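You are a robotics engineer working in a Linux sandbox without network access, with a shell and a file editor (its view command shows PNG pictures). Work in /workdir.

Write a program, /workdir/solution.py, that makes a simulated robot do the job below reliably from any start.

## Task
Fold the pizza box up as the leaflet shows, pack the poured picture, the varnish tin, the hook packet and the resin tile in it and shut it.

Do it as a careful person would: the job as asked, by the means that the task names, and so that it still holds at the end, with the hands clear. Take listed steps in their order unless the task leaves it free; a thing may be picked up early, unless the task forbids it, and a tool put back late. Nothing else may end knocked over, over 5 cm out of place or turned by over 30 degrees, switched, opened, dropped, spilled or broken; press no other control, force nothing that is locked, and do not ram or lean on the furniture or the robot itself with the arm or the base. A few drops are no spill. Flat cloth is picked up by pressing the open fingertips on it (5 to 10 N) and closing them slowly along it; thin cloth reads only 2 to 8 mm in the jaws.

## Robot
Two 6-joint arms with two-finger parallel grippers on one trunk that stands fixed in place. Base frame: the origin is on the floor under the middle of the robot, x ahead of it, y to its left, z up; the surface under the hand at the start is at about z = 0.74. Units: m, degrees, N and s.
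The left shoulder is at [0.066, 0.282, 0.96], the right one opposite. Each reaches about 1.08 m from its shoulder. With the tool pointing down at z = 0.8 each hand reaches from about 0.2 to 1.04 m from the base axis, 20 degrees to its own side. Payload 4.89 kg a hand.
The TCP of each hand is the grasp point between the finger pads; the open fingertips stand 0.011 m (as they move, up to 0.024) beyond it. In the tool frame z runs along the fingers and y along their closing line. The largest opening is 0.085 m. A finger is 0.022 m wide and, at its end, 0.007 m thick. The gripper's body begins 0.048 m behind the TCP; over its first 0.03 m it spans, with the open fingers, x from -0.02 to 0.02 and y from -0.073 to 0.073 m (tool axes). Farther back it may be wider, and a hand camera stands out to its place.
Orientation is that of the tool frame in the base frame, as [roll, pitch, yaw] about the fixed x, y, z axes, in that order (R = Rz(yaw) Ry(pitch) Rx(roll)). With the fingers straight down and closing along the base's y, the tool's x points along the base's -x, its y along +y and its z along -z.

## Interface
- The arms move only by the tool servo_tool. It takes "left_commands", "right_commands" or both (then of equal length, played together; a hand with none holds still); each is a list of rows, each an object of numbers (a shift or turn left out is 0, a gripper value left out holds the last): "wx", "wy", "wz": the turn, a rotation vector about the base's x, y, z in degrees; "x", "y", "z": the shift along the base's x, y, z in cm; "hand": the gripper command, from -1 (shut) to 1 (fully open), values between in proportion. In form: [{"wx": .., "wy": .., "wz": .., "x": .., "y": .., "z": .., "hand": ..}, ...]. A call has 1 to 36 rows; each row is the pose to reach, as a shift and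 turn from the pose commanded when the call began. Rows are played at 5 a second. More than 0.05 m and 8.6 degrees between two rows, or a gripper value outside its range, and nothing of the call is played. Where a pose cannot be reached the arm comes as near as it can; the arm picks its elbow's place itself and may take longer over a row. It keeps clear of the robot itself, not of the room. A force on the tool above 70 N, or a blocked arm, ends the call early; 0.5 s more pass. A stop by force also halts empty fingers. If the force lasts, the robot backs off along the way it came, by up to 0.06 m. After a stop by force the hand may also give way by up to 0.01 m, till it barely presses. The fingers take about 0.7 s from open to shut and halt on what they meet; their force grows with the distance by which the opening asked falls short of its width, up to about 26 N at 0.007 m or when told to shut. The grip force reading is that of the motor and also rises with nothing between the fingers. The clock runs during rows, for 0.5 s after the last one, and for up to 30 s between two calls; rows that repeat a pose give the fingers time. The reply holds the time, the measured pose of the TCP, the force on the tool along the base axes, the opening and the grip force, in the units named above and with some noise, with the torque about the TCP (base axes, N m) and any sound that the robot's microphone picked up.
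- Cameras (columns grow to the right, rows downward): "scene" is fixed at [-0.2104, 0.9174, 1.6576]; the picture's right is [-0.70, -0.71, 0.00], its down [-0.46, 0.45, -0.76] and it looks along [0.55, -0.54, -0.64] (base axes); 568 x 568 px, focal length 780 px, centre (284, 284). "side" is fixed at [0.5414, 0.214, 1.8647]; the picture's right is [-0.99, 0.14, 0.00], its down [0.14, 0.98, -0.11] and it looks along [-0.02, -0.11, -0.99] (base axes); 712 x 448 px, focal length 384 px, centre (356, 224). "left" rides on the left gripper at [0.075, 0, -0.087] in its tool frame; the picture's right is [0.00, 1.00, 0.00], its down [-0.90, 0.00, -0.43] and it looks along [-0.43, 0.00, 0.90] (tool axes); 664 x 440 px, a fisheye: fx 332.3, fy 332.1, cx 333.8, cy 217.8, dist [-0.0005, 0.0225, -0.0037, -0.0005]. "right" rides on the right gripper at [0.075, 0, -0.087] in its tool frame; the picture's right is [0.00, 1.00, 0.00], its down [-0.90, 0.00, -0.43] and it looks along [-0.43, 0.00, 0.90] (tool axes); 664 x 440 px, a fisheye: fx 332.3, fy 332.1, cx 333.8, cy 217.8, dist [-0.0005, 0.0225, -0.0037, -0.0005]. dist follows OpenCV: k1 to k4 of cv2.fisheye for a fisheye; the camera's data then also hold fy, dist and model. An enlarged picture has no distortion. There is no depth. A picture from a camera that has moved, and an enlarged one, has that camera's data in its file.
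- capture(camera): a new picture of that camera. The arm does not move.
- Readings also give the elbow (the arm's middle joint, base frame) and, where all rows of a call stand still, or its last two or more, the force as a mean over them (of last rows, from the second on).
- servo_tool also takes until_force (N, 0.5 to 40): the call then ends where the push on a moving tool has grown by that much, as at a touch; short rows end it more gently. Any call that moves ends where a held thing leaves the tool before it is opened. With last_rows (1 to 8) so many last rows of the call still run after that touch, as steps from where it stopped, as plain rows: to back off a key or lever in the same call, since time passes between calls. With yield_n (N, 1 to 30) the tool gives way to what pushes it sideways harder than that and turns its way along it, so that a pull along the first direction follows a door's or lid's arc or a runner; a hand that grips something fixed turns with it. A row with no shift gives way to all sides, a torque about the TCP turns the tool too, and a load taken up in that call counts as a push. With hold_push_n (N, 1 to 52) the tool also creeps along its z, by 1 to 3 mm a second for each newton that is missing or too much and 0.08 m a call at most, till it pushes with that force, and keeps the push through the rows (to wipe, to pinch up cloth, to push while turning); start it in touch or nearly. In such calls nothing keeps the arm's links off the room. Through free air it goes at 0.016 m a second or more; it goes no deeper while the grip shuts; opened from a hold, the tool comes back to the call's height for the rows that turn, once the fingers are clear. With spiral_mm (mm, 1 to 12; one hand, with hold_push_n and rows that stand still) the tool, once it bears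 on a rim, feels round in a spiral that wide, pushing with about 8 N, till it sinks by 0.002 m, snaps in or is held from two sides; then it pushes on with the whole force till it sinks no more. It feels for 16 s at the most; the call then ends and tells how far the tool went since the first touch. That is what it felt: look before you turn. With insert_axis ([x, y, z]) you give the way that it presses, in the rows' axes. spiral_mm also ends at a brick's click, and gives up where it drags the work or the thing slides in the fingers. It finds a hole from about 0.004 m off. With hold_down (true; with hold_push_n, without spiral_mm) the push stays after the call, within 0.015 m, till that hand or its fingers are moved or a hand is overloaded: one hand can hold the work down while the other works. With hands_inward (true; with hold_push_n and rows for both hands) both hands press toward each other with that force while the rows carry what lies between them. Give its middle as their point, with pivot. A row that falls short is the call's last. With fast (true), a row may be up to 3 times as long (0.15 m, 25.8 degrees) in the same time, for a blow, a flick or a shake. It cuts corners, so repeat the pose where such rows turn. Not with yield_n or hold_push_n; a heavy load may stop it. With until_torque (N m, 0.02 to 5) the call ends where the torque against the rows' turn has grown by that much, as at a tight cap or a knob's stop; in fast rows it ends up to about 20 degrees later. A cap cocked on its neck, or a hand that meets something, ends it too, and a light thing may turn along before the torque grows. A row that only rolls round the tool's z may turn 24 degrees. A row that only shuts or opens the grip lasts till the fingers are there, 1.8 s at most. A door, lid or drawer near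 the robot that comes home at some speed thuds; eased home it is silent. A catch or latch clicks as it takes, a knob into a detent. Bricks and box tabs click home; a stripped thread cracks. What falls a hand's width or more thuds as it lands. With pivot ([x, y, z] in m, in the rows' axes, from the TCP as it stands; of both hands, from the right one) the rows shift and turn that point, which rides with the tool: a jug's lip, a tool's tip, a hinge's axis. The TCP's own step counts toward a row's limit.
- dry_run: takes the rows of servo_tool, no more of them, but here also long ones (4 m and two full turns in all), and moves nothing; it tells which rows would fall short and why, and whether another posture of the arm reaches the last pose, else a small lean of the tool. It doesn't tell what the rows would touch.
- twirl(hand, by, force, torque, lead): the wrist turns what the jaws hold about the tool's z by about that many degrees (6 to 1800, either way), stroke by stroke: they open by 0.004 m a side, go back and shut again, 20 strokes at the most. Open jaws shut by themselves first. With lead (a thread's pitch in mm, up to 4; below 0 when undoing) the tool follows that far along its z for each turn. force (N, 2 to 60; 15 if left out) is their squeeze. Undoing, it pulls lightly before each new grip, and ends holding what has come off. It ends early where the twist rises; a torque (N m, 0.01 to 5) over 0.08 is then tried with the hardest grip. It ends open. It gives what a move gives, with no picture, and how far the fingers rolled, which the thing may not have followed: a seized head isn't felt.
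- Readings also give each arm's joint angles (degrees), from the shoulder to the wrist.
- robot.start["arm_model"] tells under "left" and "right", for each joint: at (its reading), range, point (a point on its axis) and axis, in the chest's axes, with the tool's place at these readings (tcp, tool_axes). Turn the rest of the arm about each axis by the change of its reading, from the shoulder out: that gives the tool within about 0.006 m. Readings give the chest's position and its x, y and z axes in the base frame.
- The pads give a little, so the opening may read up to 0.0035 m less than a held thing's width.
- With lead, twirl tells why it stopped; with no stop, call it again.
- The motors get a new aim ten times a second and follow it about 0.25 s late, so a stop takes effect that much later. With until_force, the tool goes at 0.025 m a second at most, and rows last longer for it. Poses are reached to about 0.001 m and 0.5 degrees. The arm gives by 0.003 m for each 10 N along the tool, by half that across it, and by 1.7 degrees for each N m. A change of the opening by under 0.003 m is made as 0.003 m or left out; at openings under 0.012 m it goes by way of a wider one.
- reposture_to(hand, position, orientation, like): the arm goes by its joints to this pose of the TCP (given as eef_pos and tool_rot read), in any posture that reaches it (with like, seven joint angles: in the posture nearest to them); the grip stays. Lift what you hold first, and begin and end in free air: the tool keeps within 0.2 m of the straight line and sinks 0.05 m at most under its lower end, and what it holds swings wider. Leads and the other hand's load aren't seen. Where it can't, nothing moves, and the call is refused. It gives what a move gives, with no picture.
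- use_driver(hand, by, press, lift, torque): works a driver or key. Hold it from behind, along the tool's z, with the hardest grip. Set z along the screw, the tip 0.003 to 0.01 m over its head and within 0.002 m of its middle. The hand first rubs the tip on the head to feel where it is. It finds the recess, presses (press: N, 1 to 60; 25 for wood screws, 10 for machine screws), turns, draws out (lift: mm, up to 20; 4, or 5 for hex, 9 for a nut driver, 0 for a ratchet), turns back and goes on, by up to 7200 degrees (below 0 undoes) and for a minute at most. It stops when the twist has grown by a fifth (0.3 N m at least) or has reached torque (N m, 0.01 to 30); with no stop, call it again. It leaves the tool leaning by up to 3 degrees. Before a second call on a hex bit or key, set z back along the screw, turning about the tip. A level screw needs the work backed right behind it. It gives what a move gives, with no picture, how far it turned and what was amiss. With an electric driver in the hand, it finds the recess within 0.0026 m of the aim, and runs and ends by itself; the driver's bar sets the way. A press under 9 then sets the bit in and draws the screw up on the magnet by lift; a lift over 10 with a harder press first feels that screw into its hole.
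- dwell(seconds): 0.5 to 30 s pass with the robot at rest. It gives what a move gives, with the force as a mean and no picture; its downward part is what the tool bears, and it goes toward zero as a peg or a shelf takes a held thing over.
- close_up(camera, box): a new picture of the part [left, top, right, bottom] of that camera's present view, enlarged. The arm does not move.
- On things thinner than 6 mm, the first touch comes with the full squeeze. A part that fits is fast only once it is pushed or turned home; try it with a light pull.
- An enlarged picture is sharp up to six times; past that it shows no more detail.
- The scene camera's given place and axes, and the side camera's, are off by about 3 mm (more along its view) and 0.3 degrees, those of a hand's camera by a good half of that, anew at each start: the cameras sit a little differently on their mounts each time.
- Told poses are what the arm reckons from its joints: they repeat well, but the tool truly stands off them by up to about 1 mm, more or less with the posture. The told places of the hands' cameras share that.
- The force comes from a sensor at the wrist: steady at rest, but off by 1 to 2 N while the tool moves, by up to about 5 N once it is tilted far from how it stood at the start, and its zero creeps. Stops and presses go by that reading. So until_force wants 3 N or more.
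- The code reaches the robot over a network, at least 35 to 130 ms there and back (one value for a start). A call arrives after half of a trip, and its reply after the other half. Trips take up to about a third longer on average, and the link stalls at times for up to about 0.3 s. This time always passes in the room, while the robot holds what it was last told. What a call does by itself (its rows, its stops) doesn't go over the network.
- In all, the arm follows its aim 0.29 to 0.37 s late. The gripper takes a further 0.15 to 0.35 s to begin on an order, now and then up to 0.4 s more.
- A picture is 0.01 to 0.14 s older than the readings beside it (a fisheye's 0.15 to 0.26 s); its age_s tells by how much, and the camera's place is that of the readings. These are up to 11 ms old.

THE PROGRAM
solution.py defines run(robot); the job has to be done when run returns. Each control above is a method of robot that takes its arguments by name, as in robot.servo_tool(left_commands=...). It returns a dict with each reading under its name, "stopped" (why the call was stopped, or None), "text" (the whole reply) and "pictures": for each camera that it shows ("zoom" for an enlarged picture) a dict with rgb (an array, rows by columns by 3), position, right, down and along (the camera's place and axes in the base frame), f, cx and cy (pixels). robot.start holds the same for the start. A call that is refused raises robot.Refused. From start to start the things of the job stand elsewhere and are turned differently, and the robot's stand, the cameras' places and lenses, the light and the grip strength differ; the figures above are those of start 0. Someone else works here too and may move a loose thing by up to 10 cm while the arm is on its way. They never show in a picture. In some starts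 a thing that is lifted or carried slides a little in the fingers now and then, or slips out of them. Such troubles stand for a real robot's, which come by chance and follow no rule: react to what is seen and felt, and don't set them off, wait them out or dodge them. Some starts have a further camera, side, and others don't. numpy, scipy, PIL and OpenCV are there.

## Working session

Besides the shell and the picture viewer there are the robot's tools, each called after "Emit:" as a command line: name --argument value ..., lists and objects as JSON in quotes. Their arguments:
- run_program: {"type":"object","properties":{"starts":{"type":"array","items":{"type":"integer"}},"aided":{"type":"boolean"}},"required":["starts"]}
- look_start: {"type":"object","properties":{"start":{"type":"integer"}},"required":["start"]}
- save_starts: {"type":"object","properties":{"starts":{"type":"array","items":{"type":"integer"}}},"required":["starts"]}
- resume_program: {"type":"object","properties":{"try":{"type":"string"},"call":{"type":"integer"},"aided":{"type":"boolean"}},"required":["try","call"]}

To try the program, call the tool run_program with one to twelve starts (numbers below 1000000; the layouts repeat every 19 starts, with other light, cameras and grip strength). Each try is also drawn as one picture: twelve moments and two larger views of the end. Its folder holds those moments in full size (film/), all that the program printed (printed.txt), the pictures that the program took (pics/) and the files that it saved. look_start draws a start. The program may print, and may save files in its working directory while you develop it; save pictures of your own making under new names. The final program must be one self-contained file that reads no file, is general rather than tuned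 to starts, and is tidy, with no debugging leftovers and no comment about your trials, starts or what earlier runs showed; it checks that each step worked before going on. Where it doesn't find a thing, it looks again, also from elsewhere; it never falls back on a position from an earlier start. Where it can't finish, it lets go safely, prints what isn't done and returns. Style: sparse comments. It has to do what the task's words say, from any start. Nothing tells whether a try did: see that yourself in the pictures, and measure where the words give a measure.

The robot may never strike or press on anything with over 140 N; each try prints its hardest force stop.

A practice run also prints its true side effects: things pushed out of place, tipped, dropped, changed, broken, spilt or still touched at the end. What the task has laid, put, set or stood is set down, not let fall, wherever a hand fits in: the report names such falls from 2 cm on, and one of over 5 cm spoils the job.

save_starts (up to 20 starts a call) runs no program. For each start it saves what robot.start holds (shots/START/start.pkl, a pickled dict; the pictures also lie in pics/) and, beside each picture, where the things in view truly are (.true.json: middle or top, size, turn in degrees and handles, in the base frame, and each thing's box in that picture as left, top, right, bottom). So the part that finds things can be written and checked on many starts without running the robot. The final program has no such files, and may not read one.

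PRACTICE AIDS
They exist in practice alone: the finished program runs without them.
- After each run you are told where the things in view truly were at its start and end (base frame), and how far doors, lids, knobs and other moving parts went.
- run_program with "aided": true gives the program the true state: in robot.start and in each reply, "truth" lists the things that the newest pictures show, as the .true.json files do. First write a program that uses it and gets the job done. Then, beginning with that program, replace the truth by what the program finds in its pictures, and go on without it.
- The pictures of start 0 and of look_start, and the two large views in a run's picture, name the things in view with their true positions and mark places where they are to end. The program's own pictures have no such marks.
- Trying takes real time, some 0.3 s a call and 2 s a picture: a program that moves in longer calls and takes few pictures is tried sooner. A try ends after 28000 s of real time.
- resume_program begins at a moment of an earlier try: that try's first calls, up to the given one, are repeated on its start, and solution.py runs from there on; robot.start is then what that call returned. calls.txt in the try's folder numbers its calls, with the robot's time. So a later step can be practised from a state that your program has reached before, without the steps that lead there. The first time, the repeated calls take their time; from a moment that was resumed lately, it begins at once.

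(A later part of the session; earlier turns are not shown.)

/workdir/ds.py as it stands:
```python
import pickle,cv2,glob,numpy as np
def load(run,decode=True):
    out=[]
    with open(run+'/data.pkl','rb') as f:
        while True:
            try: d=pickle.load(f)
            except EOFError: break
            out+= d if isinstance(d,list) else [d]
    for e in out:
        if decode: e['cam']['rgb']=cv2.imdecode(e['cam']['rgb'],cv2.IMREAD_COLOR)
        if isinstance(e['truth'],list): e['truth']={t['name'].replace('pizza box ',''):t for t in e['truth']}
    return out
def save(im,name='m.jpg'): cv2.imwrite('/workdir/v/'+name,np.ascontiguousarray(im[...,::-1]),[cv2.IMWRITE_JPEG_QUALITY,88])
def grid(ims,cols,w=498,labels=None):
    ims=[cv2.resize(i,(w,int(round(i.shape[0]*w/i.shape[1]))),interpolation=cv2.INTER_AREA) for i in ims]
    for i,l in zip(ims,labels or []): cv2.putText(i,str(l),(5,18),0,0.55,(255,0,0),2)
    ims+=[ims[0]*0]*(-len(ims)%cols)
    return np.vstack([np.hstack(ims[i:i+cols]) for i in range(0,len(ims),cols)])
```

```bash
cd /workdir && cat src/job.py
```

```text
PAD = 0.0062
CARD = 0.003
WALL = 0.0511
MARGIN = 0.085
SIZES = {'picture': (0.14, 0.05, 0.017), 'tin': (0.046, 0.046, 0.018), 'hooks': (0.06, 0.04, 0.018), 'tile': (0.042, 0.042, 0.016)}
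SPOTS = {'picture': (0.0, 0.051), 'tin': (-0.049, -0.024), 'hooks': (0.001, -0.019), 'tile': (0.05, -0.024)}
HULL = np.array([(s * u, v) for s in (1, -1) for u, v in ((0.0845, -0.199), (0.1375, -0.1525), (0.1375, 0.1485), (0.1255, 0.3045), (0.0695, 0.366))])


class Failed(Exception):
    pass


def tip_length(g):
    return float(np.sqrt(0.05715**2 - (g / 2 - 0.0053)**2) - 0.0326)


def cosd(a):
    return np.cos(np.radians(a))


def sind(a):
    return np.sin(np.radians(a))


def heading(d):
    return np.degrees(np.arctan2(d[1], d[0]))


def level(a):
    return np.array([cosd(a), sind(a), 0.0])


def wrap(a, period=360):
    return (a + period / 2) % period - period / 2


def inward(h, p):
    """Heading of the camera at which the wrist is in the middle of its range."""
    s = 1 if h == 'left' else -1
    d = p[:2] - [0.06, 0.42 * s]
    return heading(d) + s * np.degrees(np.arcsin(0.133 / max(np.linalg.norm(d), 0.15))) + 180


def tips(point, cam, g, z=-UP):
    R = tool(z, cam)
    return point - R[:, 2] * tip_length(g), R, g


def pad(point, out, lean, cam, g):
    """Pose that puts the inner edge of the outer fingertip at point, leaning outward."""
    R = tool(-out * sind(lean) - UP * cosd(lean), cam)
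    side = np.sign(R[:, 1] @ (out * cosd(lean) - UP * sind(lean)))
    return point - R @ [0, side * g / 2, tip_length(g)], R, g


def footprint(name, p, yaw, margin=0.0):
    a, b = level(yaw) * (SIZES[name][0] / 2 + margin), level(yaw + 90) * (SIZES[name][1] / 2 + margin)
    return np.array([p + i * a + j * b for i, j in ((1, 1), (1, -1), (-1, -1), (-1, 1))])[:, :2]


def overlap(a, b):
    return cv2.intersectConvexConvex(*(cv2.convexHull(np.float32(q * 1000)) for q in (a, b)))[0] > 0


class Frame:
    """The middle of the box's base, with v towards the lid and u away from the robot."""

    def __init__(self, o, yaw):
        self.o, self.yaw = np.array(o, float), yaw
        self.v = level(yaw)
        self.u = level(yaw + 90) * np.sign(level(yaw + 90)[0])

    def at(self, u, v, z=0.0):
        return self.o + self.u * u + self.v * v + UP * z

    def local(self, p):
        return (np.asarray(p) - self.o) @ np.column_stack([self.u, self.v, UP])

    def toward(self, other, t):
        return Frame(self.o + (other.o - self.o) * t, self.yaw + wrap(other.yaw - self.yaw) * t)


class Job:
    def __init__(self, robot):
        self.robot = robot
        self.A = Arms(robot)
        self.table = 0.74
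        self.items = {}

    u = property(lambda self: self.box.u)
    v = property(lambda self: self.box.v)

    def at(self, u, v, z=0.0):
        return self.box.at(u, v, z)

    def own(self, h):
        return -self.v if h == self.F else self.v

    def wait(self, seconds):
        self.A.last = self.robot.dwell(seconds=seconds)

    def rise(self, h, z=0.12, **kw):
        p = self.A.p[h].copy()
        if p[2] < self.table + z:
            p[2] = self.table + z
            return self.A.move(**{h: (p,)}, **kw)

    def way(self, h, pose, z):
        """Up, over and down, with the camera swinging past the robot's side of the wrist."""
        p, R = self.A.p[h], self.A.R[h]
        a, b = p.copy(), pose[0].copy()
        a[2], b[2] = max(a[2], self.table + z), max(b[2], self.table + z)
        m = (a + b) / 2
        turns = [wrap(heading(r[:, 0]) - inward(h, q)) for q, r in ((a, R), (b, pose[1]))]
        half = tool(R[:, 2] + pose[1][:, 2], level(inward(h, m) + np.mean(turns)))
        return [(a,), (m, half), (b,) + tuple(pose[1:]), pose]

    def go(self, z=0.12, rest=1, **poses):
        A = self.A
        stop = A.move(**{h: self.way(h, pose, z) for h, pose in poses.items()}, rest=rest)
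        astray = {h: pose for h, pose in poses.items() if np.linalg.norm(A.pos(h) - pose[0]) > 0.002}
        if astray and not stop:
            self.note('ASTRAY ' + ' '.join(fmt(A.pos(h) - q[0], 1000) for h, q in astray.items()))
            for h in astray:
                A.sync(h)
            stop = A.move(**astray, rest=rest + 1)
        return stop

    def aside(self, h):
        return tips(self.at(0.05, 0.07, 0.25) + self.own(h) * 0.36, -self.u, 0.085)

    def view(self, h, v, z=0.13, cam=None, clear=0.12):
        self.go(**{h: tips(self.at(0, v, z), self.own(h) if cam is None else cam, 0.085)}, z=clear, rest=2)
        self.locate()

    def hold(self, h, u, v, force):
        A, cam = self.A, self.own(h)
        self.go(**{h: tips(self.at(u, v, 0.009), cam, 0.04)})
        A.move(**{h: tips(self.at(u, v), cam, 0.04)}, step=0.003)
        A.move(**{h: (None,)}, rest=4, hold_push_n=force, hold_down=True)
        A.move(**{h: (A.p[h] + A.force(h) * [1, 1, 0] / 4000,)}, rest=2, hold_push_n=force, hold_down=True)
        self.note('hold')

    def release(self, h):
        self.A.sync(h)
        self.rise(h, rest=2)
        self.A.sync(h)

    # Making room

    def work_frame(self):
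        side = -np.sign(self.v[1])
        y = np.clip(self.box.o[1] * side, np.interp(self.edge, [0.48, 0.58], [-0.05, 0.05]), 0.14) * side
        return Frame([self.edge + MARGIN, y, self.table], -90 * side)

    def work_area(self):
        goal = self.work_frame()
        swept = [self.box.toward(goal, t).at(u * 1.15, v + np.sign(v) * 0.02) for t in np.linspace(0, 1, 5) for u, v in HULL]
        room = [goal.at(u, v) for u in (-0.14, 0.195) for v in (-0.24, 0.41)]
        return np.array(swept)[:, :2], np.array(room)[:, :2]

    def free_spot(self, name, areas):
        p, _ = self.items[name]
        spots = [np.array([self.edge + x, y * np.sign(p[1]), self.table]) for x in np.arange(0.1, 0.33, 0.02) for y in np.arange(0.3, 0.56, 0.02)]
        for gap in (0.045, 0.025):
            taken = list(areas) + [footprint(n, *q, gap - 0.02) for n, q in self.items.items() if n != name]
            free = [q for q in spots if not any(overlap(footprint(name, q, 0 if name != 'hooks' else 90, 0.02), a) for a in taken)]
            if free:
                return min(free, key=lambda q: np.linalg.norm(q - p))
        raise Failed(f'no free place for the {name}')

    def make_room(self):
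        for _ in range(8):
            areas = self.work_area()
            name = next((n for n, q in self.items.items() if any(overlap(footprint(n, *q), a) for a in areas)), None)
            if name is None:
                return
            h = self.hand_for(name)
            if self.pick(h, name):
                self.put(h, name, self.free_spot(name, areas), level(180), [], 0.035)
            self.see_item(h, name)
        raise Failed('could not make room for the box')

    def draw_blank(self):
        """Bring the blank square to the table's edge, so that its near flaps overhang."""
        A, F, L = self.A, self.F, self.L
        goal = self.work_frame()
        notch = {F: (0.0973, -0.166), L: (0.0895, 0.34)}
        for _ in range(5):
            off = {h: self.at(0, notch[h][1])[0] - goal.o[0] for h in HANDS}
            if max(abs(d) for d in off.values()) < 0.009:
                return
            short = [h for h, o in ((F, L), (L, F)) if off[h] + 0.25 * off[o] < -0.005 and off[h] < 0]
            if short:
                h = min(short, key=off.get)
                u, v = (-0.1365, 0.25) if h == L else (-0.1485, -0.07)
                P = lambda gap, z: tips(self.at(u - gap, v, z), -self.u, 0.0)
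                self.go(**{h: P(0.012, 0.02)})
                A.move(**{h: [P(0.012, -0.006), P(0.75 * off[h], -0.006), P(0.75 * off[h] + 0.005, -0.006)]}, step=0.01)
            else:
                P = lambda h, f, gap, z: tips(f.at(notch[h][0] + gap, notch[h][1], z), -f.u, 0.0)
                self.go(**{h: P(h, self.box, 0.006, 0.012) for h in HANDS})
                A.move(**{h: P(h, self.box, 0.006, -0.002) for h in HANDS}, step=0.003, rest=2)
                self.note('notch')
                A.move(**{h: [P(h, self.box.toward(goal, t), 0, -0.002) for t in np.linspace(0, 1, 6)] for h in HANDS}, step=0.012, rest=2)
                self.note('drawn')
                A.move(**{h: P(h, goal, 0.004, 0.01) for h in HANDS})
                self.box = goal
            self.view_blank()
        raise Failed('could not bring the blank to the edge')

    # Folding

    def pry(self, h, hinge, out, r, cam, load, top=40):
        """Push the card's edge towards its crease and carry it up by friction."""
        P = lambda s, z: pad(hinge + out * s + UP * z, out, 5, cam, 0.04)
        self.go(**{h: P(r + 0.007, 0.008)}, z=0.09)
        arc = [P((r - load) * cosd(t), (r - load) * sind(t)) for t in np.arange(0, top + 0.1, min(4, 0.17 / r))]
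        self.A.move(**{h: [P(r + 0.007, -0.0035), P(r - load, -0.0035), P(r - load, -0.0035)] + arc}, step=0.004, rest=1)
        self.note('pried')
        self.A.move(**{h: [P(r * cosd(top) + 0.012, r * sind(top)), P(r + 0.014, 0.012)]}, step=0.02)

    def crease(self, h, u, v, way, r, over, view):
        """Raise a flap and fold it past its place, since it springs back."""
        A = self.A
        hinge, out = self.at(u, v), self.u * way[0] + self.v * way[1]
        cam = self.own(h) if way[0] else -self.u
        P = lambda s, z, lean, g=0.04: pad(hinge + out * s + UP * z, out, lean, cam, g)
        for attempt in range(3):
            if way[0] < 0:
                self.go(**{h: P(r + 0.008, 0.01, 20, 0.06)}, z=0.09)
                start = [P(r + 0.008, -0.012, 20, 0.06), P(r - 0.009, -0.012, 20, 0.06), P(r - 0.01, -0.002, 20, 0.06)]
            else:
                self.pry(h, hinge, out, r, cam, 0.009 + 0.003 * attempt)
                start = [P(r + 0.012, 0, 15), P(r - 0.006, 0, 15)]
            A.move(**{h: start + [P(0.6 * r, 0.005, 26), P(0.45 * r, 0.45 * r, 22)]}, step=0.005, rest=2)
            self.note('under')
            if A.force(h) @ out > 1.5:
                break
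            self.rise(h, 0.09)
        rho = r - 0.008
        Q = lambda t: P(rho * cosd(t) + CARD / 2 * sind(t), CARD / 2 + rho * sind(t) - CARD / 2 * cosd(t), np.interp(t, [70, 110], [20, 6]))
        A.move(**{h: [Q(t) for t in np.linspace(70, over, 11)] + [(Q(over)[0] - UP * d,) for d in (0.004, 0.008, 0.011) if over > 170]}, rest=2)
        self.note('over')
        self.wait(7)
        A.move(**{h: [Q(t) for t in np.linspace(over - 15, over * 0.46, 6)]}, rest=1)
        self.view(h, view)

    def fold_sides(self):
        self.hold(self.L, 0, 0.065, 50)
        self.view(self.F, -0.08)
        for side in (-1, 1):
            self.crease(self.F, side * 0.0915, -0.05, (side, 0), 0.047, 174, -0.08)
        self.release(self.L)

    def ear(self, h, side, end, over, seconds):
        """Straddle an ear with the fingers and turn it about its crease."""
        A = self.A
        hinge = self.at(side * 0.0915, end * 0.0932, 0.024)

        def P(t, g=0.006):
            d = self.v * end * cosd(t) - self.u * side * sind(t)
            return tips(hinge + d * 0.041, d * side, g)
        self.go(**{h: P(-22, 0.07)}, z=0.09)
        A.move(**{h: P(-18)}, turn=2, rest=3)
        self.note('ear in')
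        A.move(**{h: [P(t) for t in np.linspace(-18, over, 23)]}, rest=2)
        self.note('ear over')
        self.wait(seconds)
        A.move(**{h: [P(t) for t in np.linspace(over - 8, 85, 9)] + [P(85, 0.03)]}, rest=3)
        self.rise(h, 0.09)

    def fold_ears(self):
        for h, other, end, spot, view in ((self.F, self.L, -1, 0.25, -0.08), (self.L, self.F, 1, -0.16, 0.11)):
            self.hold(other, 0, spot, 25)
            self.view(h, view)
            for side in (1, -1):
                self.ear(h, side, end, 148, 6)
                self.view(h, view)
            self.release(other)

    def raise_front(self):
        A, h, out, cam = self.A, self.F, -self.v, -self.u
        hinge = self.at(0, -0.0965)
        P = lambda s, z, a: pad(hinge - out * s + UP * z, out, a, cam, 0.04)
        self.pry(h, hinge, out, 0.0995, cam, 0.0045, 42)
        A.move(**{h: [P(-0.110, 0, 12), P(-0.095, 0, 12), P(-0.089, 0.012, 30), P(-0.086, 0.022, 40)]}, step=0.005, rest=1)
        self.note('under')
        A.move(**{h: [P(-0.080, 0.032, 48), P(-0.047, 0.044, 48)]}, step=0.008, rest=1)
        A.move(**{h: [P(-0.064 * cosd(t) - 0.0015, 0.064 * sind(t), np.interp(t, [45, 90], [48, 18])) for t in np.linspace(50, 95, 7)]}, rest=1)
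        self.note('front up')
        A.move(**{h: [P(-0.045, 0.06, 40), P(-0.1, 0.075, 45)]}, rest=1)

    def roll_front(self):
        A, h, out, cam = self.A, self.F, -self.v, -self.u
        hinge = self.at(0, -0.0965)

        def P(s, z, a, g):
            return pad(hinge - out * (s - g * cosd(a)) + UP * (z - g * sind(a)), out, a, cam, g)

        def push(s0, z0, rho, t, a, g=None):
            """The inner finger on a panel that leans inward by t from its crease at (s0, z0)."""
            d, n = np.array([sind(t), cosd(t)]), np.array([cosd(t), -sind(t)])
            across, up = np.array([cosd(a), sind(a)]), np.array([-sind(a), cosd(a)])
            corners = [0 * up, PAD * across, 0.0135 * across + 0.006 * up]
            q = np.array([s0, z0]) + d * rho - n * (CARD / 2 + max(c @ n for c in corners))
            return P(q[0], q[1], a, (q[0] + np.interp(t, [140, 175], [0.004, CARD / 2])) / cosd(a) if g is None else g)
        self.go(**{h: P(-0.105, 0.055, 45, 0.042)}, z=0.13)
        A.move(**{h: [push(0, 0.0015, 0.08, t, 45, 0.042) for t in np.linspace(-45, 0, 8)]}, step=0.012, rest=1)
        self.note('up')
        for lo, hi in ((15, 45), (55, 85)):
            A.move(**{h: [push(0.003, 0.0496, 0.032, t, np.interp(t, [15, 85], [45, 25]), 0.042) for t in np.linspace(lo, hi, 4)]}, rest=1)
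            self.note(f'{hi}')
        for lo, hi in ((90, 105), (110, 120), (125, 150)):
            A.move(**{h: [push(0.0067, 0.0496, np.interp(t, [90, 120, 165], [0.03, 0.032, 0.04]), t, np.interp(t, [90, 160], [25, 0])) for t in np.linspace(lo, hi, 5)]}, rest=3)
            self.note(f'{hi}')
        T = lambda s, z, g: tips(hinge + self.v * (s - g / 2) + UP * z, cam, g)
        A.move(**{h: [T(0.033, 0.014, 0.036), T(0.033, 0.002, 0.036)]}, step=0.003, rest=2)
        self.note('low')
        for g in (0.026, 0.02, 0.015, 0.01):
            A.move(**{h: T(g - 0.0015, 0.003, g)}, step=0.002, rest=4)
        A.grip(**{h: 0.0})
        self.note('pinched')
        A.grip(**{h: 0.03})

    def seat_front(self):
        A, h = self.A, self.F
        P = lambda z: tips(self.at(0, -0.0895, z), -self.u, 0.0)
        self.go(**{h: P(0.058)})
        A.move(**{h: P(0.051)}, step=0.003)
        A.move(**{h: (None,)}, rest=8, hold_push_n=20)
        self.note('seated')
        self.release(h)

    def fold_front(self):
        F = self.F
        self.hold(self.L, 0, 0.055, 35)
        self.view(F, -0.1, cam=-self.u)
        self.raise_front()
        self.view(F, -0.1, 0.15, -self.u)
        self.roll_front()
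        self.view(F, -0.1, cam=-self.u)
        self.seat_front()
        self.view(F, -0.1, cam=-self.u)
        self.release(self.L)

    def crease_lid(self):
        F, L = self.F, self.L
        self.go(**{L: tips(self.at(0, 0.3, 0.13), self.v, 0.085)})
        self.hold(F, 0, 0.17, 50)
        self.view(L, 0.3)
        for side in (-1, 1):
            self.crease(L, side * 0.087, 0.285, (side, 0), 0.039, 169, 0.3)
        self.go(**{L: tips(self.at(0, 0.36, 0.13), self.v, 0.085)})
        self.release(F)
        self.hold(F, 0.04, 0.175, 50)
        self.locate()
        self.crease(L, -0.05, 0.3277, (0, 1), 0.038, 104, 0.32)
        self.release(F)

    def front(self, v, z, lean):
        """The shut fingers, leaning outward, with their inner corner at (v, z)."""
        p, R, g = tips(self.at(0, v, z), -self.v, 0.0, self.v * sind(lean) - UP * cosd(lean))
        return p + R[:, 0] * 0.011, R, g

    def brace(self):
        self.go(**{self.F: self.front(-0.078, 0.08, 50)})
        self.A.move(**{self.F: self.front(-0.080, 0.062, 50)}, step=0.003, rest=2)
        self.note('brace')

    def raise_lid(self):
        A, F, L = self.A, self.F, self.L

        def P(t, g=0.0):
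            lean = min(t - 30, 45)
            z = self.v * sind(lean) - UP * cosd(lean)
            flap = self.v * cosd(t + 60) + UP * sind(t + 60)
            return tips(self.at(0, 0.0965 + 0.2312 * cosd(t), 0.0015 + 0.2312 * sind(t)) + flap * 0.02, -self.u, g, z)
        self.view(F, -0.05)
        self.brace()
        p, R, g = P(0, 0.04)
        self.go(**{L: (p - R[:, 2] * 0.04, R, g)}, z=0.09)
        A.move(**{L: (p,)}, step=0.02, rest=1)
        A.grip(**{L: 0.0})
        self.note('flap gripped')
        A.move(**{L: [P(t) for t in np.linspace(0, 88, 14)]}, rest=2)
        self.note('lid up')
        self.wait(6)
        A.move(**{L: [P(t) for t in np.linspace(80, 38, 6)]}, rest=2)
        A.grip(**{L: 0.04})
        A.move(**{L: (A.p[L] - A.R[L][:, 2] * 0.07,)})
        self.note('lid free')
        self.go(**{L: self.aside(L)}, z=0.25)
        self.view(F, -0.03, 0.15)

    # Packing

    def hand_for(self, name):
        return 'left' if self.items[name][0][1] > 0 else 'right'

    def grasp_heading(self, h, name):
        """Where the camera points: clear of the neighbours and the leaflet, and easy on the wrist."""
        p, yaw = self.items[name]
        turns = {'picture': (0, 180), 'hooks': (90, 270), 'tile': range(0, 360, 90), 'tin': range(0, 360, 15)}[name]

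        def cost(a):
            jaws = np.array([p + level(a) * i * 0.013 + level(a + 90) * j * 0.057 for i in (1, -1) for j in (1, -1)])[:, :2]
            c = 500 * sum(overlap(jaws, footprint(n, *q)) for n, q in self.items.items() if n != name)
            twist = abs(wrap(a - inward(h, p)))
            c += twist + 400 * (twist > 160)
            if p[0] > self.edge + 0.3:
                c += 150 * (abs(cosd(a)) + (sind(a) * p[1] < 0) * abs(sind(a)))
            return c
        return min((yaw + t for t in turns), key=cost)

    def pick(self, h, name):
        A = self.A
        width = SIZES[name][name != 'hooks']
        for z in (0.11, 0.04, 0.04, 0.04):
            p, cam = self.items[name][0], level(self.grasp_heading(h, name))
            self.go(**{h: tips(p + UP * z, cam, 0.085)}, z=0.1, rest=2)
            self.see_item(h, name)
            if z < 0.1 and np.linalg.norm(self.items[name][0] - p) < 0.008:
                break
        p, cam = self.items[name][0], level(self.grasp_heading(h, name))
        A.move(**{h: tips(p + UP * 0.028, cam, min(width + 0.024, 0.085))}, rest=2)
        grasp = tips(p + UP * 0.003, cam, width)[0]
        if A.move(**{h: (grasp,)}, step=0.005, until_force=8):
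            self.rise(h)
            return False
        A.grip(**{h: width - 0.008})
        A.move(**{h: (None,)}, rest=1)
        self.note('gripped ' + name)
        if abs(A.width(h) - width) > 0.005:
            A.grip(**{h: min(width + 0.024, 0.085)})
            self.rise(h)
            return False
        return True

    def put(self, h, name, spot, cam, via, z):
        A = self.A
        width = SIZES[name][name != 'hooks']
        P = lambda p, c, up: (tips(np.r_[p[:2], self.table + up], c, width)[0], tool(-UP, c))
        self.rise(h, z + tip_length(width), carrying=True)
        for p, c in via + [(spot, cam)]:
            if A.move(**{h: self.way(h, P(p, c, z), 0)}, step=0.03, carrying=True):
                self.note('lost')
                return False
        A.move(**{h: (None,)}, rest=1)
        self.see_held(h, name)
        floor = spot[2] - self.table
        A.move(**{h: P(spot, cam, floor - 0.002)}, step=0.003, until_force=4, carrying=True)
        self.note('down')
        A.grip(**{h: width + 0.007})
        self.rise(h, 0.07, step=0.015)
        self.items[name] = (spot, heading(cam) + 90 * (name == 'hooks'))
        self.go(**{h: tips(spot + UP * 0.11, cam, 0.085)}, rest=2)
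        return True

    def pack(self):
        for name in SIZES:
            for attempt in range(4):
                h = self.hand_for(name)
                other = 'right' if h == 'left' else 'left'
                self.go(**{other: self.aside(other)}, z=0.15)
                u, v, _ = self.box.local(self.items[name][0])
                if v > 0.15:
                    self.go(**{h: tips(self.at(0.18, v, 0.15), self.v, 0.085)}, z=0.15 if self.box.local(self.A.p[h])[1] > 0.35 else 0.25)
                if self.pick(h, name):
                    u, v, _ = self.box.local(self.items[name][0])
                    via = [(self.at(0.18, v), self.v), (self.at(0.18, 0), self.v)] if v > 0.15 else [(self.at(min(u, 0.18), v), self.A.R[h][:, 0])]
                    if self.put(h, name, self.at(*SPOTS[name], CARD), -self.u, via, 0.07):
                        self.locate()
                        self.see_item(h, name)
                        break

    # Shutting

    def behind(self, phi, r, lean, g):
        """The forward finger on the outside of the lid; phi counts from lying flat, r from the lid's crease."""
        wall = min(phi, 90)
        d, n = np.array([-cosd(phi), sind(phi)]), np.array([-sind(phi), -cosd(phi)])
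        e, z = np.array([cosd(lean), sind(lean)]), np.array([sind(lean), -cosd(lean)])
        c = min([g / 2 * e, (g / 2 + PAD) * e, (g / 2 + 0.0135) * e - 0.006 * z], key=lambda c: c @ n)
        s, up = np.array([-0.0481 * cosd(wall), 0.0015 + 0.0481 * sind(wall)]) + d * r + n * CARD / 2 - c
        return tips(self.at(0, 0.0965 - s, up), -self.u, g, -self.v * z[0] + UP * z[1])

    def astride(self, phi):
        """The open hand with one finger on the lid and one behind the back wall."""
        r = 0.08
        for _ in range(4):
            lean = np.degrees(np.arcsin((WALL + r * sind(phi) - 0.036) / 0.085))
            r = (0.085 * cosd(lean) - 0.002) / -cosd(phi)
        return self.behind(phi, r, lean, 0.085)

    def shut(self):
        A, F, L, B = self.A, self.F, self.L, self.behind
        self.go(**{L: self.aside(L)}, z=0.25)
        self.view(F, -0.03, 0.15)
        self.brace()
        self.go(**{L: tips(self.at(0, 0.37, 0.03), -self.u, 0, -self.v * sind(60) - UP * cosd(60))}, z=0.2)
        A.move(**{L: [B(phi, 0.165, np.interp(phi, [60, 130], [60, 45]), 0) for phi in np.linspace(15, 135, 13)]}, rest=1)
        self.note('135')
        A.move(**{L: [B(140, 0.12, 40, 0.04), B(145, 0.085, 38, 0.085), B(150, 0.08, 34, 0.085)]}, step=0.015, rest=1)
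        self.note('150')
        A.move(**{F: [(A.p[F] + UP * 0.008,), self.front(-0.125, 0.078, 50), self.front(-0.125, 0.075, 25)]}, step=0.02)
        A.move(**{L: [self.astride(160), self.astride(165)]}, step=0.01, rest=2)
        self.note('165')
        A.move(**{F: self.front(-0.081, 0.074, 25)}, step=0.005, rest=2)
        self.note('pushed')
        for phi, z in ((168, 0.066), (171.5, 0.06), (176, 0.059)):
            A.move(**{F: self.front(-0.082, z, 25), L: self.astride(phi)}, step=0.003, rest=2)
            self.note(f'down {phi}')
        A.move(**{F: [self.front(-0.1, 0.065, 25), self.front(-0.1, 0.1, 25), self.front(-0.06, 0.1, 10)]}, step=0.015, rest=1)
        A.move(**{F: self.front(-0.06, 0.054, 10)}, step=0.003, rest=2, until_force=15)
        self.note('home')
        A.move(**{L: (A.p[L] + UP * 0.1 + self.v * 0.03,)}, step=0.01)
        self.wait(6)
        A.move(**{F: (A.p[F] + UP * 0.1,)}, step=0.01)
        self.go(**{L: self.aside(L)}, z=0.2)
        self.view(F, -0.05, 0.17)

    def view_blank(self):
        self.go(**{h: tips(self.at(-0.015, v, 0.14), -self.u, 0.085) for h, v in ((self.F, -0.06), (self.L, 0.24))}, rest=2)
        self.locate()

    def steps(self):
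        return [self.make_room, self.draw_blank, self.fold_sides, self.fold_ears, self.fold_front, self.crease_lid, self.raise_lid, self.pack, self.shut]
```

```bash
cd /workdir && cat src/aid.py && cat src/x.py
```

```text
import pickle, traceback, time
NAMES = {'picture': 'poured picture', 'tin': 'varnish tin', 'hooks': 'hook packet', 'tile': 'resin tile'}
EDGES = [.38,.38,.58,.43,.43,.38,.48,.48,.53,.43,.58,.43,.48,.53,.43,.38,.48,.48,.43]
DATA = []
STAGE = ['']


def truth(r):
    return {t['name'].replace('pizza box ', ''): t for t in r.get('truth', [])}


def log(*a):
    with open('log.txt', 'a') as f:
        print(*a, file=f)


def fmt(v, k=1, d=0):
    return '[' + ' '.join(f'{x * k:.{d}f}' for x in v) + ']'


def short(n):
    return ''.join(w[0] for w in n.split()) if n != 'lid' else 'lid'


def true_frame(T, table=0.74):
    c = np.array(T['pizza box']['centre'])
    yaw = T['pizza box']['yaw'] + 90
    for n in ('lid flap', 'lid', 'inner wall'):
        if n in T and T[n]['pivot'][2] < 0.745:
            d = (np.array(T[n]['pivot']) - c) * (1 if n != 'inner wall' else -1)
            if abs(wrap(heading(d) - yaw)) < 0.7:
                yaw = heading(d)
                break
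    return Frame([c[0], c[1], table], yaw)


def dev_note(self, tag='', T=None):
    A = self.A
    T = T or truth(A.last)
    B = np.column_stack([self.u, self.v, UP])
    s = ' '.join(f"{'F' if h == self.F else 'L'}{fmt(self.box.local(A.pos(h)), 1000)}f{fmt(B.T @ A.force(h))}w{A.width(h) * 1000:.0f}" for h in (self.F, self.L) if A.pos(h)[2] < 0.86 or np.linalg.norm(A.force(h)) > 4)
    b = T.get('pizza box')
    extra = [l[:120] for l in A.last['text'].split('\n') if (':' not in l or any(k in l for k in ('sound', 'reach', 'stop', 'click', 'short', 'heard'))) and 'so far' not in l]
    log(f"{A.last.get('clock'):.0f} {tag} {s}", ' '.join(f"{short(n)}={t['now']:.0f}" for n, t in sorted(T.items()) if 'now' in t and abs(t['now']) > 0.6 and short(n) in SHOW.get(STAGE[0], short(n))),
        '' if b is None else f"box{fmt(self.box.local(b['centre'])[:2], 1000)}y{wrap(b['yaw'] + 90 - self.box.yaw):.0f}" + (f"t{b['tilt']}" if b['tilt'] else ''), extra if extra else '')


SHOW = {'fold_front': 'fw wt iw ls rs lfe rfe', 'crease_lid': 'llw rlw lf lid bw', 'raise_lid': 'llw rlw lf lid bw', 'pack': 'bw lid', 'shut': 'llw rlw lf lid bw lbe rbe'}


def snap(self, tag, hands=HANDS):
    A, T, new = self.A, {}, []
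    for h in hands:
        r = self.robot.capture(camera=h)
        c = dict(r['pictures'][h])
        c['rgb'] = cv2.imencode('.png', c['rgb'])[1]
        T.update(truth(r))
        new.append(dict(tag=tag, stage=STAGE[0], hand=h, cam=c, clock=r.get('clock'), p={k: A.pos(k) for k in HANDS}, R={k: A.ori(k) for k in HANDS}, g={k: A.width(k) for k in HANDS}))
    T.update(truth(self.robot.capture(camera='side' if 'side' in self.robot.start['pictures'] else 'scene')))
    with open('data.pkl', 'ab') as f:
        for d in new:
            pickle.dump(dict(d, truth=T), f)
    return T


def dev_locate(self):
    T = snap(self, 'box')
    self.note('seen', T)
    self.box = true_frame(T)


def set_item(self, T, name):
    t = T.get(NAMES[name])
    if t:
        self.items[name] = (np.array(t['centre'][:2] + [t['foot_top_z'][0]]), t['yaw'] + (90 if name == 'picture' else 0))
    return t


def dev_see_item(self, h, name):
    T = snap(self, 'item ' + name, [h])
    t = set_item(self, T, name)
    log('  item', name, t and (fmt(self.box.local(t['centre']), 1000), round(wrap(t['yaw'] - self.box.yaw)), t['tilt']))


def dev_see_held(self, h, name):
    T = snap(self, 'held ' + name, [h])
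    t = T.get(NAMES[name])
    log('  held', name, t and (fmt((np.array(t['centre']) - self.A.pos(h)) @ self.A.ori(h), 1000), t['tilt']), f'w{self.A.width(h) * 1000:.0f}')


def pinkness(rgb):
    r, g, b = np.moveaxis(rgb.astype(np.float32) + 5, -1, 0)
    return (r > 1.25 * g) & (b > 1.05 * g) & (r > 1.05 * b)


def dev_edge(pics):
    xs = np.arange(0.3, 0.7, 0.002)
    X, Y = np.meshgrid(xs, np.arange(-0.6, 0.6, 0.004), indexing='ij')
    n = 0
    for c in pics.values():
        q = project(c, np.stack([X, Y, 0 * X + 0.74], -1)).astype(np.float32)
        n = n + pinkness(cv2.remap(c['rgb'], q[..., 0], q[..., 1], cv2.INTER_LINEAR)).sum(1)
    e = xs[np.argmax(np.convolve(n, np.ones(5), 'same'))] - 0.007
    return round((e - 0.38) / 0.05) * 0.05 + 0.38


def dev_survey(self, move=True):
    A, R = self.A, tool(-UP, [-1, 0, 0])
    self.edge = dev_edge({c: self.robot.capture(camera=c)['pictures'][c] for c in ('scene',) + HANDS})
    T = {}
    for x in (0.5, self.edge + 0.27) if move else (0,):
        if move:
            A.move(left=([x, 0.27, 1.08], R), right=([x, -0.27, 1.08], R), rest=2)
        T.update(snap(self, 'survey'))
    self.box = true_frame(T)
    self.F, self.L = ('left', 'right') if self.v[1] < 0 else ('right', 'left')
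    for n in NAMES:
        set_item(self, T, n)
    log('edge', self.edge, 'box', self.box.o, self.box.yaw)


Job.note, Job.locate, Job.see_item, Job.see_held, Job.survey = dev_note, dev_locate, dev_see_item, dev_see_held, dev_survey


def dev_run(robot, first=0, last=9):
    J = Job(robot)
    try:
        J.survey(first == 0)
        if first == 0:
            J.view_blank()
        for step in J.steps()[first:last]:
            STAGE[0] = step.__name__
            log('==', step.__name__)
            step()
    except Exception:
        log(traceback.format_exc())
    return J

def run(robot):
    dev_run(robot, 0, 9)
```

```bash
cd /workdir && cat util.py && ls runs | tail -20 && python3 -c "
from ds import *
D=load('runs/035_start25')
for i,e in enumerate(D): print(i,e['tag'],e['stage'],e['hand'],np.round(e['cam']['position'],2),sep=' ',end=' | ')
print()
print(D[10]['cam'].keys())
import json
for k,t in D[10]['truth'].items(): print(k,t)
"
```

```text
import json,glob,numpy as np,cv2,sys,os
sys.path.insert(0,'/workdir/src')
from core import *
from PIL import Image
def loadcam(p):
    c=json.load(open(p[:-4]+'.json'))
    c={k:(np.array(v) if k in('position','right','down','along') else v) for k,v in c.items()}
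    c['rgb']=np.array(Image.open(p).convert('RGB'))
    return c
def sample(cam,P):
    u=project(cam,P).astype(np.float32)
    h,w=cam['rgb'].shape[:2]
    ok=(u[...,0]>=0)&(u[...,0]<=w-1)&(u[...,1]>=0)&(u[...,1]<=h-1)
    return cv2.remap(cam['rgb'],u[...,0]-0.5,u[...,1]-0.5,cv2.INTER_LINEAR),ok
032_start15
032_start18
032_start21
032_start3
032_start31
032_start8
033_start0
033_start10
033_start12
033_start3
034_start0
034_start10
035_start21
035_start23
035_start25
035_start28
035_start30
035_start32
035_start34
035_start8
0 survey  left [0.43 0.27 1.17] | 1 survey  right [ 0.43 -0.27  1.17] | 2 survey  left [0.68 0.27 1.17] | 3 survey  right [ 0.68 -0.27  1.17] | 4 box  left [0.65 0.06 0.98] | 5 box  right [ 0.54 -0.22  0.98] | 6 item tin make_room left [0.49 0.18 0.95] | 7 item tin make_room left [0.49 0.18 0.88] | 8 held tin make_room left [0.71 0.3  0.88] | 9 item tin make_room left [0.71 0.3  0.95] | 10 item tile make_room right [ 0.67 -0.37  0.95] | 11 item tile make_room right [ 0.67 -0.37  0.88] | 12 held tile make_room right [ 0.67 -0.48  0.88] | 13 item tile make_room right [ 0.67 -0.48  0.95] | 14 box draw_blank left [0.48 0.04 0.98] | 15 box draw_blank right [ 0.48 -0.27  0.98] | 16 box fold_sides left [0.56 0.14 0.97] | 17 box fold_sides right [ 0.56 -0.16  0.85] | 18 box fold_sides left [0.56 0.14 0.97] | 19 box fold_sides right [ 0.57 -0.16  0.85] | 20 box fold_sides left [0.57 0.14 0.97] | 21 box fold_sides right [ 0.56 -0.16  0.85] | 22 box fold_ears left [0.57 0.14 0.97] | 23 box fold_ears right [ 0.57 -0.34  0.85] | 24 box fold_ears left [0.57 0.14 0.97] | 25 box fold_ears right [ 0.57 -0.34  0.85] | 26 box fold_ears left [0.57 0.14 0.97] | 27 box fold_ears right [ 0.57 -0.34  0.85] | 28 box fold_ears left [0.57 0.22 0.85] | 29 box fold_ears right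 [ 0.57 -0.2   0.97] | 30 box fold_ears left [0.57 0.22 0.85] | 31 box fold_ears right [ 0.57 -0.2   0.97] | 32 box fold_ears left [0.57 0.22 0.85] | 33 box fold_ears right [ 0.57 -0.2   0.97] | 34 box fold_front left [0.49 0.08 0.97] | 35 box fold_front right [ 0.57 -0.15  0.85] | 36 box fold_front left [0.49 0.08 0.99] | 37 box fold_front right [ 0.57 -0.15  0.85] | 38 box fold_front left [0.49 0.08 0.97] | 39 box fold_front right [ 0.57 -0.15  0.85] | 40 box fold_front left [0.49 0.08 0.97] | 41 box fold_front right [ 0.57 -0.15  0.85] | 42 box crease_lid left [ 0.57 -0.11  0.85] | 43 box crease_lid right [ 0.57 -0.39  0.97] | 44 box crease_lid left [ 0.57 -0.11  0.85] | 45 box crease_lid right [ 0.57 -0.39  0.97] | 46 box crease_lid left [ 0.57 -0.11  0.85] | 47 box crease_lid right [ 0.58 -0.39  0.97] | 48 box crease_lid left [ 0.61 -0.12  0.85] | 49 box crease_lid right [ 0.57 -0.45  0.97] | 50 box crease_lid left [ 0.61 -0.12  0.85] | 51 box crease_lid right [ 0.57 -0.41  0.97] | 52 box raise_lid left [0.57 0.11 0.97] | 53 box raise_lid right [ 0.57 -0.41  0.97] | 54 box raise_lid left [0.57 0.09 0.99] | 55 box raise_lid right [ 0.54 -0.45  1.09] | 56 item picture pack left [0.64 0.29 0.95] | 57 item picture pack left [0.64 0.29 0.88] | 58 held picture pack left [ 0.5  -0.07  0.92] | 59 box pack left [ 0.5  -0.07  0.95] | 60 box pack right [ 0.55 -0.44  1.09] | 61 item picture pack left [ 0.5  -0.07  0.95] | 62 item tin pack left [0.71 0.3  0.95] | 63 item tin pack left [0.71 0.3  0.88] | 64 held tin pack left [0.45 0.01 0.92] | 65 box pack left [0.45 0.01 0.95] | 66 box pack right [ 0.55 -0.44  1.09] | 67 item tin pack left [0.45 0.01 0.95] | 68 item hooks pack right [ 0.61 -0.39  0.95] | 69 item hooks pack right [ 0.61 -0.39  0.88] | 70 held hooks pack right [0.5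  0.   0.92] | 71 box pack left [0.55 0.27 1.09] | 72 box pack right [0.5  0.   0.95] | 73 item hooks pack right [0.5  0.   0.95] | 74 item tile pack right [ 0.67 -0.48  0.95] | 75 item tile pack right [ 0.67 -0.48  0.88] | 76 held tile pack right [0.55 0.01 0.92] | 77 box pack left [0.55 0.27 1.09] | 78 box pack right [0.55 0.01 0.95] | 79 item tile pack right [0.55 0.01 0.95] | 80 box shut left [0.57 0.09 0.99] | 81 box shut right [ 0.55 -0.45  1.09] | 82 box shut left [0.57 0.11 1.01] | 83 box shut right [ 0.55 -0.45  1.09] | 
dict_keys(['position', 'right', 'down', 'along', 'f', 'cx', 'cy', 'fy', 'dist', 'model', 'age_s', 'rgb'])
pizza box {'name': 'pizza box', 'centre': [0.709, -0.025, 0.741], 'size': [0.183, 0.193, 0.003], 'yaw': 160.0, 'tilt': 0, 'foot_top_z': [0.74, 0.743]}
poured picture {'name': 'poured picture', 'centre': [0.681, 0.353, 0.748], 'size': [0.05, 0.14, 0.017], 'yaw': 142.0, 'tilt': 0, 'foot_top_z': [0.74, 0.757]}
inside {'name': 'pizza box inside', 'top': [0.708, -0.027, 0.743], 'size': [0.156, 0.156], 'yaw': 160.0}
varnish tin {'name': 'varnish tin', 'centre': [0.78, 0.3, 0.749], 'size': [0.046, 0.046, 0.018], 'yaw': 45.0, 'tilt': 0, 'foot_top_z': [0.74, 0.758]}
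hook packet {'name': 'hook packet', 'centre': [0.607, -0.462, 0.749], 'size': [0.06, 0.04, 0.018], 'yaw': 178.0, 'tilt': 0, 'foot_top_z': [0.74, 0.758]}
resin tile {'name': 'resin tile', 'centre': [0.736, -0.397, 0.748], 'size': [0.042, 0.042, 0.016], 'yaw': -114.0, 'tilt': 0, 'foot_top_z': [0.74, 0.756]}
left lid wing {'name': 'pizza box left lid wing', 'centre': [0.728, -0.286, 0.741], 'handles': [[0.736, -0.301, 0.741]], 'moves': 'turns', 'axis': [-0.34, -0.94, 0.0], 'pivot': [0.711, -0.277, 0.741], 'now': 0.0, 'shut_open': [90.0, 0.0]}
lid flap {'name': 'pizza box lid flap', 'centre': [0.592, -0.352, 0.741], 'handles': [[0.588, -0.364, 0.741]], 'moves': 'turns', 'axis': [-0.94, 0.34, 0.0], 'pivot': [0.598, -0.334, 0.741], 'now': 0.0, 'shut_open': [90.0, 0.0]}
inner wall {'name': 'pizza box inner wall', 'centre': [0.768, 0.14, 0.741], 'handles': [[0.773, 0.154, 0.741]], 'moves': 'turns', 'axis': [0.94, -0.34, 0.0], 'pivot': [0.76, 0.117, 0.741], 'now': 0.0, 'shut_open': [90.0, 0.0]}
lid {'name': 'pizza box lid', 'centre': [0.629, -0.248, 0.741], 'moves': 'turns', 'axis': [-0.94, 0.34, 0.0], 'pivot': [0.66, -0.161, 0.741], 'now': 0.0, 'shut_open': [90.0, 0.0]}
wall top {'name': 'pizza box wall top', 'centre': [0.759, 0.114, 0.741], 'moves': 'turns', 'axis': [0.94, -0.34, 0.0], 'pivot': [0.758, 0.111, 0.741], 'now': -0.0, 'shut_open': [90.0, 0.0]}
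front wall {'name': 'pizza box front wall', 'centre': [0.75, 0.089, 0.741], 'moves': 'turns', 'axis': [0.94, -0.34, 0.0], 'pivot': [0.741, 0.066, 0.741], 'now': -0.0, 'shut_open': [90.0, 0.0]}
right front ear {'name': 'pizza box right front ear', 'centre': [0.641, 0.129, 0.741], 'handles': [[0.653, 0.149, 0.741]], 'moves': 'turns', 'axis': [0.94, -0.34, 0.0], 'pivot': [0.631, 0.102, 0.741], 'now': -0.0, 'shut_open': [90.0, 0.0]}
left back ear {'name': 'pizza box left back ear', 'centre': [0.777, -0.177, 0.741], 'handles': [[0.761, -0.193, 0.741]], 'moves': 'turns', 'axis': [-0.94, 0.34, 0.0], 'pivot': [0.787, -0.152, 0.741], 'now': 0.0, 'shut_open': [90.0, 0.0]}
left front ear {'name': 'pizza box left front ear', 'centre': [0.859, 0.051, 0.741], 'handles': [[0.857, 0.076, 0.741]], 'moves': 'turns', 'axis': [0.94, -0.34, 0.0], 'pivot': [0.85, 0.023, 0.741], 'now': -0.0, 'shut_open': [90.0, 0.0]}
back wall {'name': 'pizza box back wall', 'centre': [0.668, -0.139, 0.741], 'moves': 'turns', 'axis': [-0.94, 0.34, 0.0], 'pivot': [0.676, -0.116, 0.741], 'now': -0.0, 'shut_open': [90.0, 0.0]}
```

```bash
cd /workdir && python3 -c "
from ds import *
D=load('runs/035_start25')
ids=[0,3,14,15,18,20,24,32,36,38,40,47]
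save(grid([D[i]['cam']['rgb'] for i in ids],3,498,[f\"{i} {D[i]['stage']}\" for i in ids]),'m.jpg')
ids=[51,54,55,56,57,58,59,73,79,80,82,83]
save(grid([D[i]['cam']['rgb'] for i in ids],3,498,[f\"{i} {D[i]['stage']}\" for i in ids]),'m2.jpg')
"
```

```text
(no output)
```

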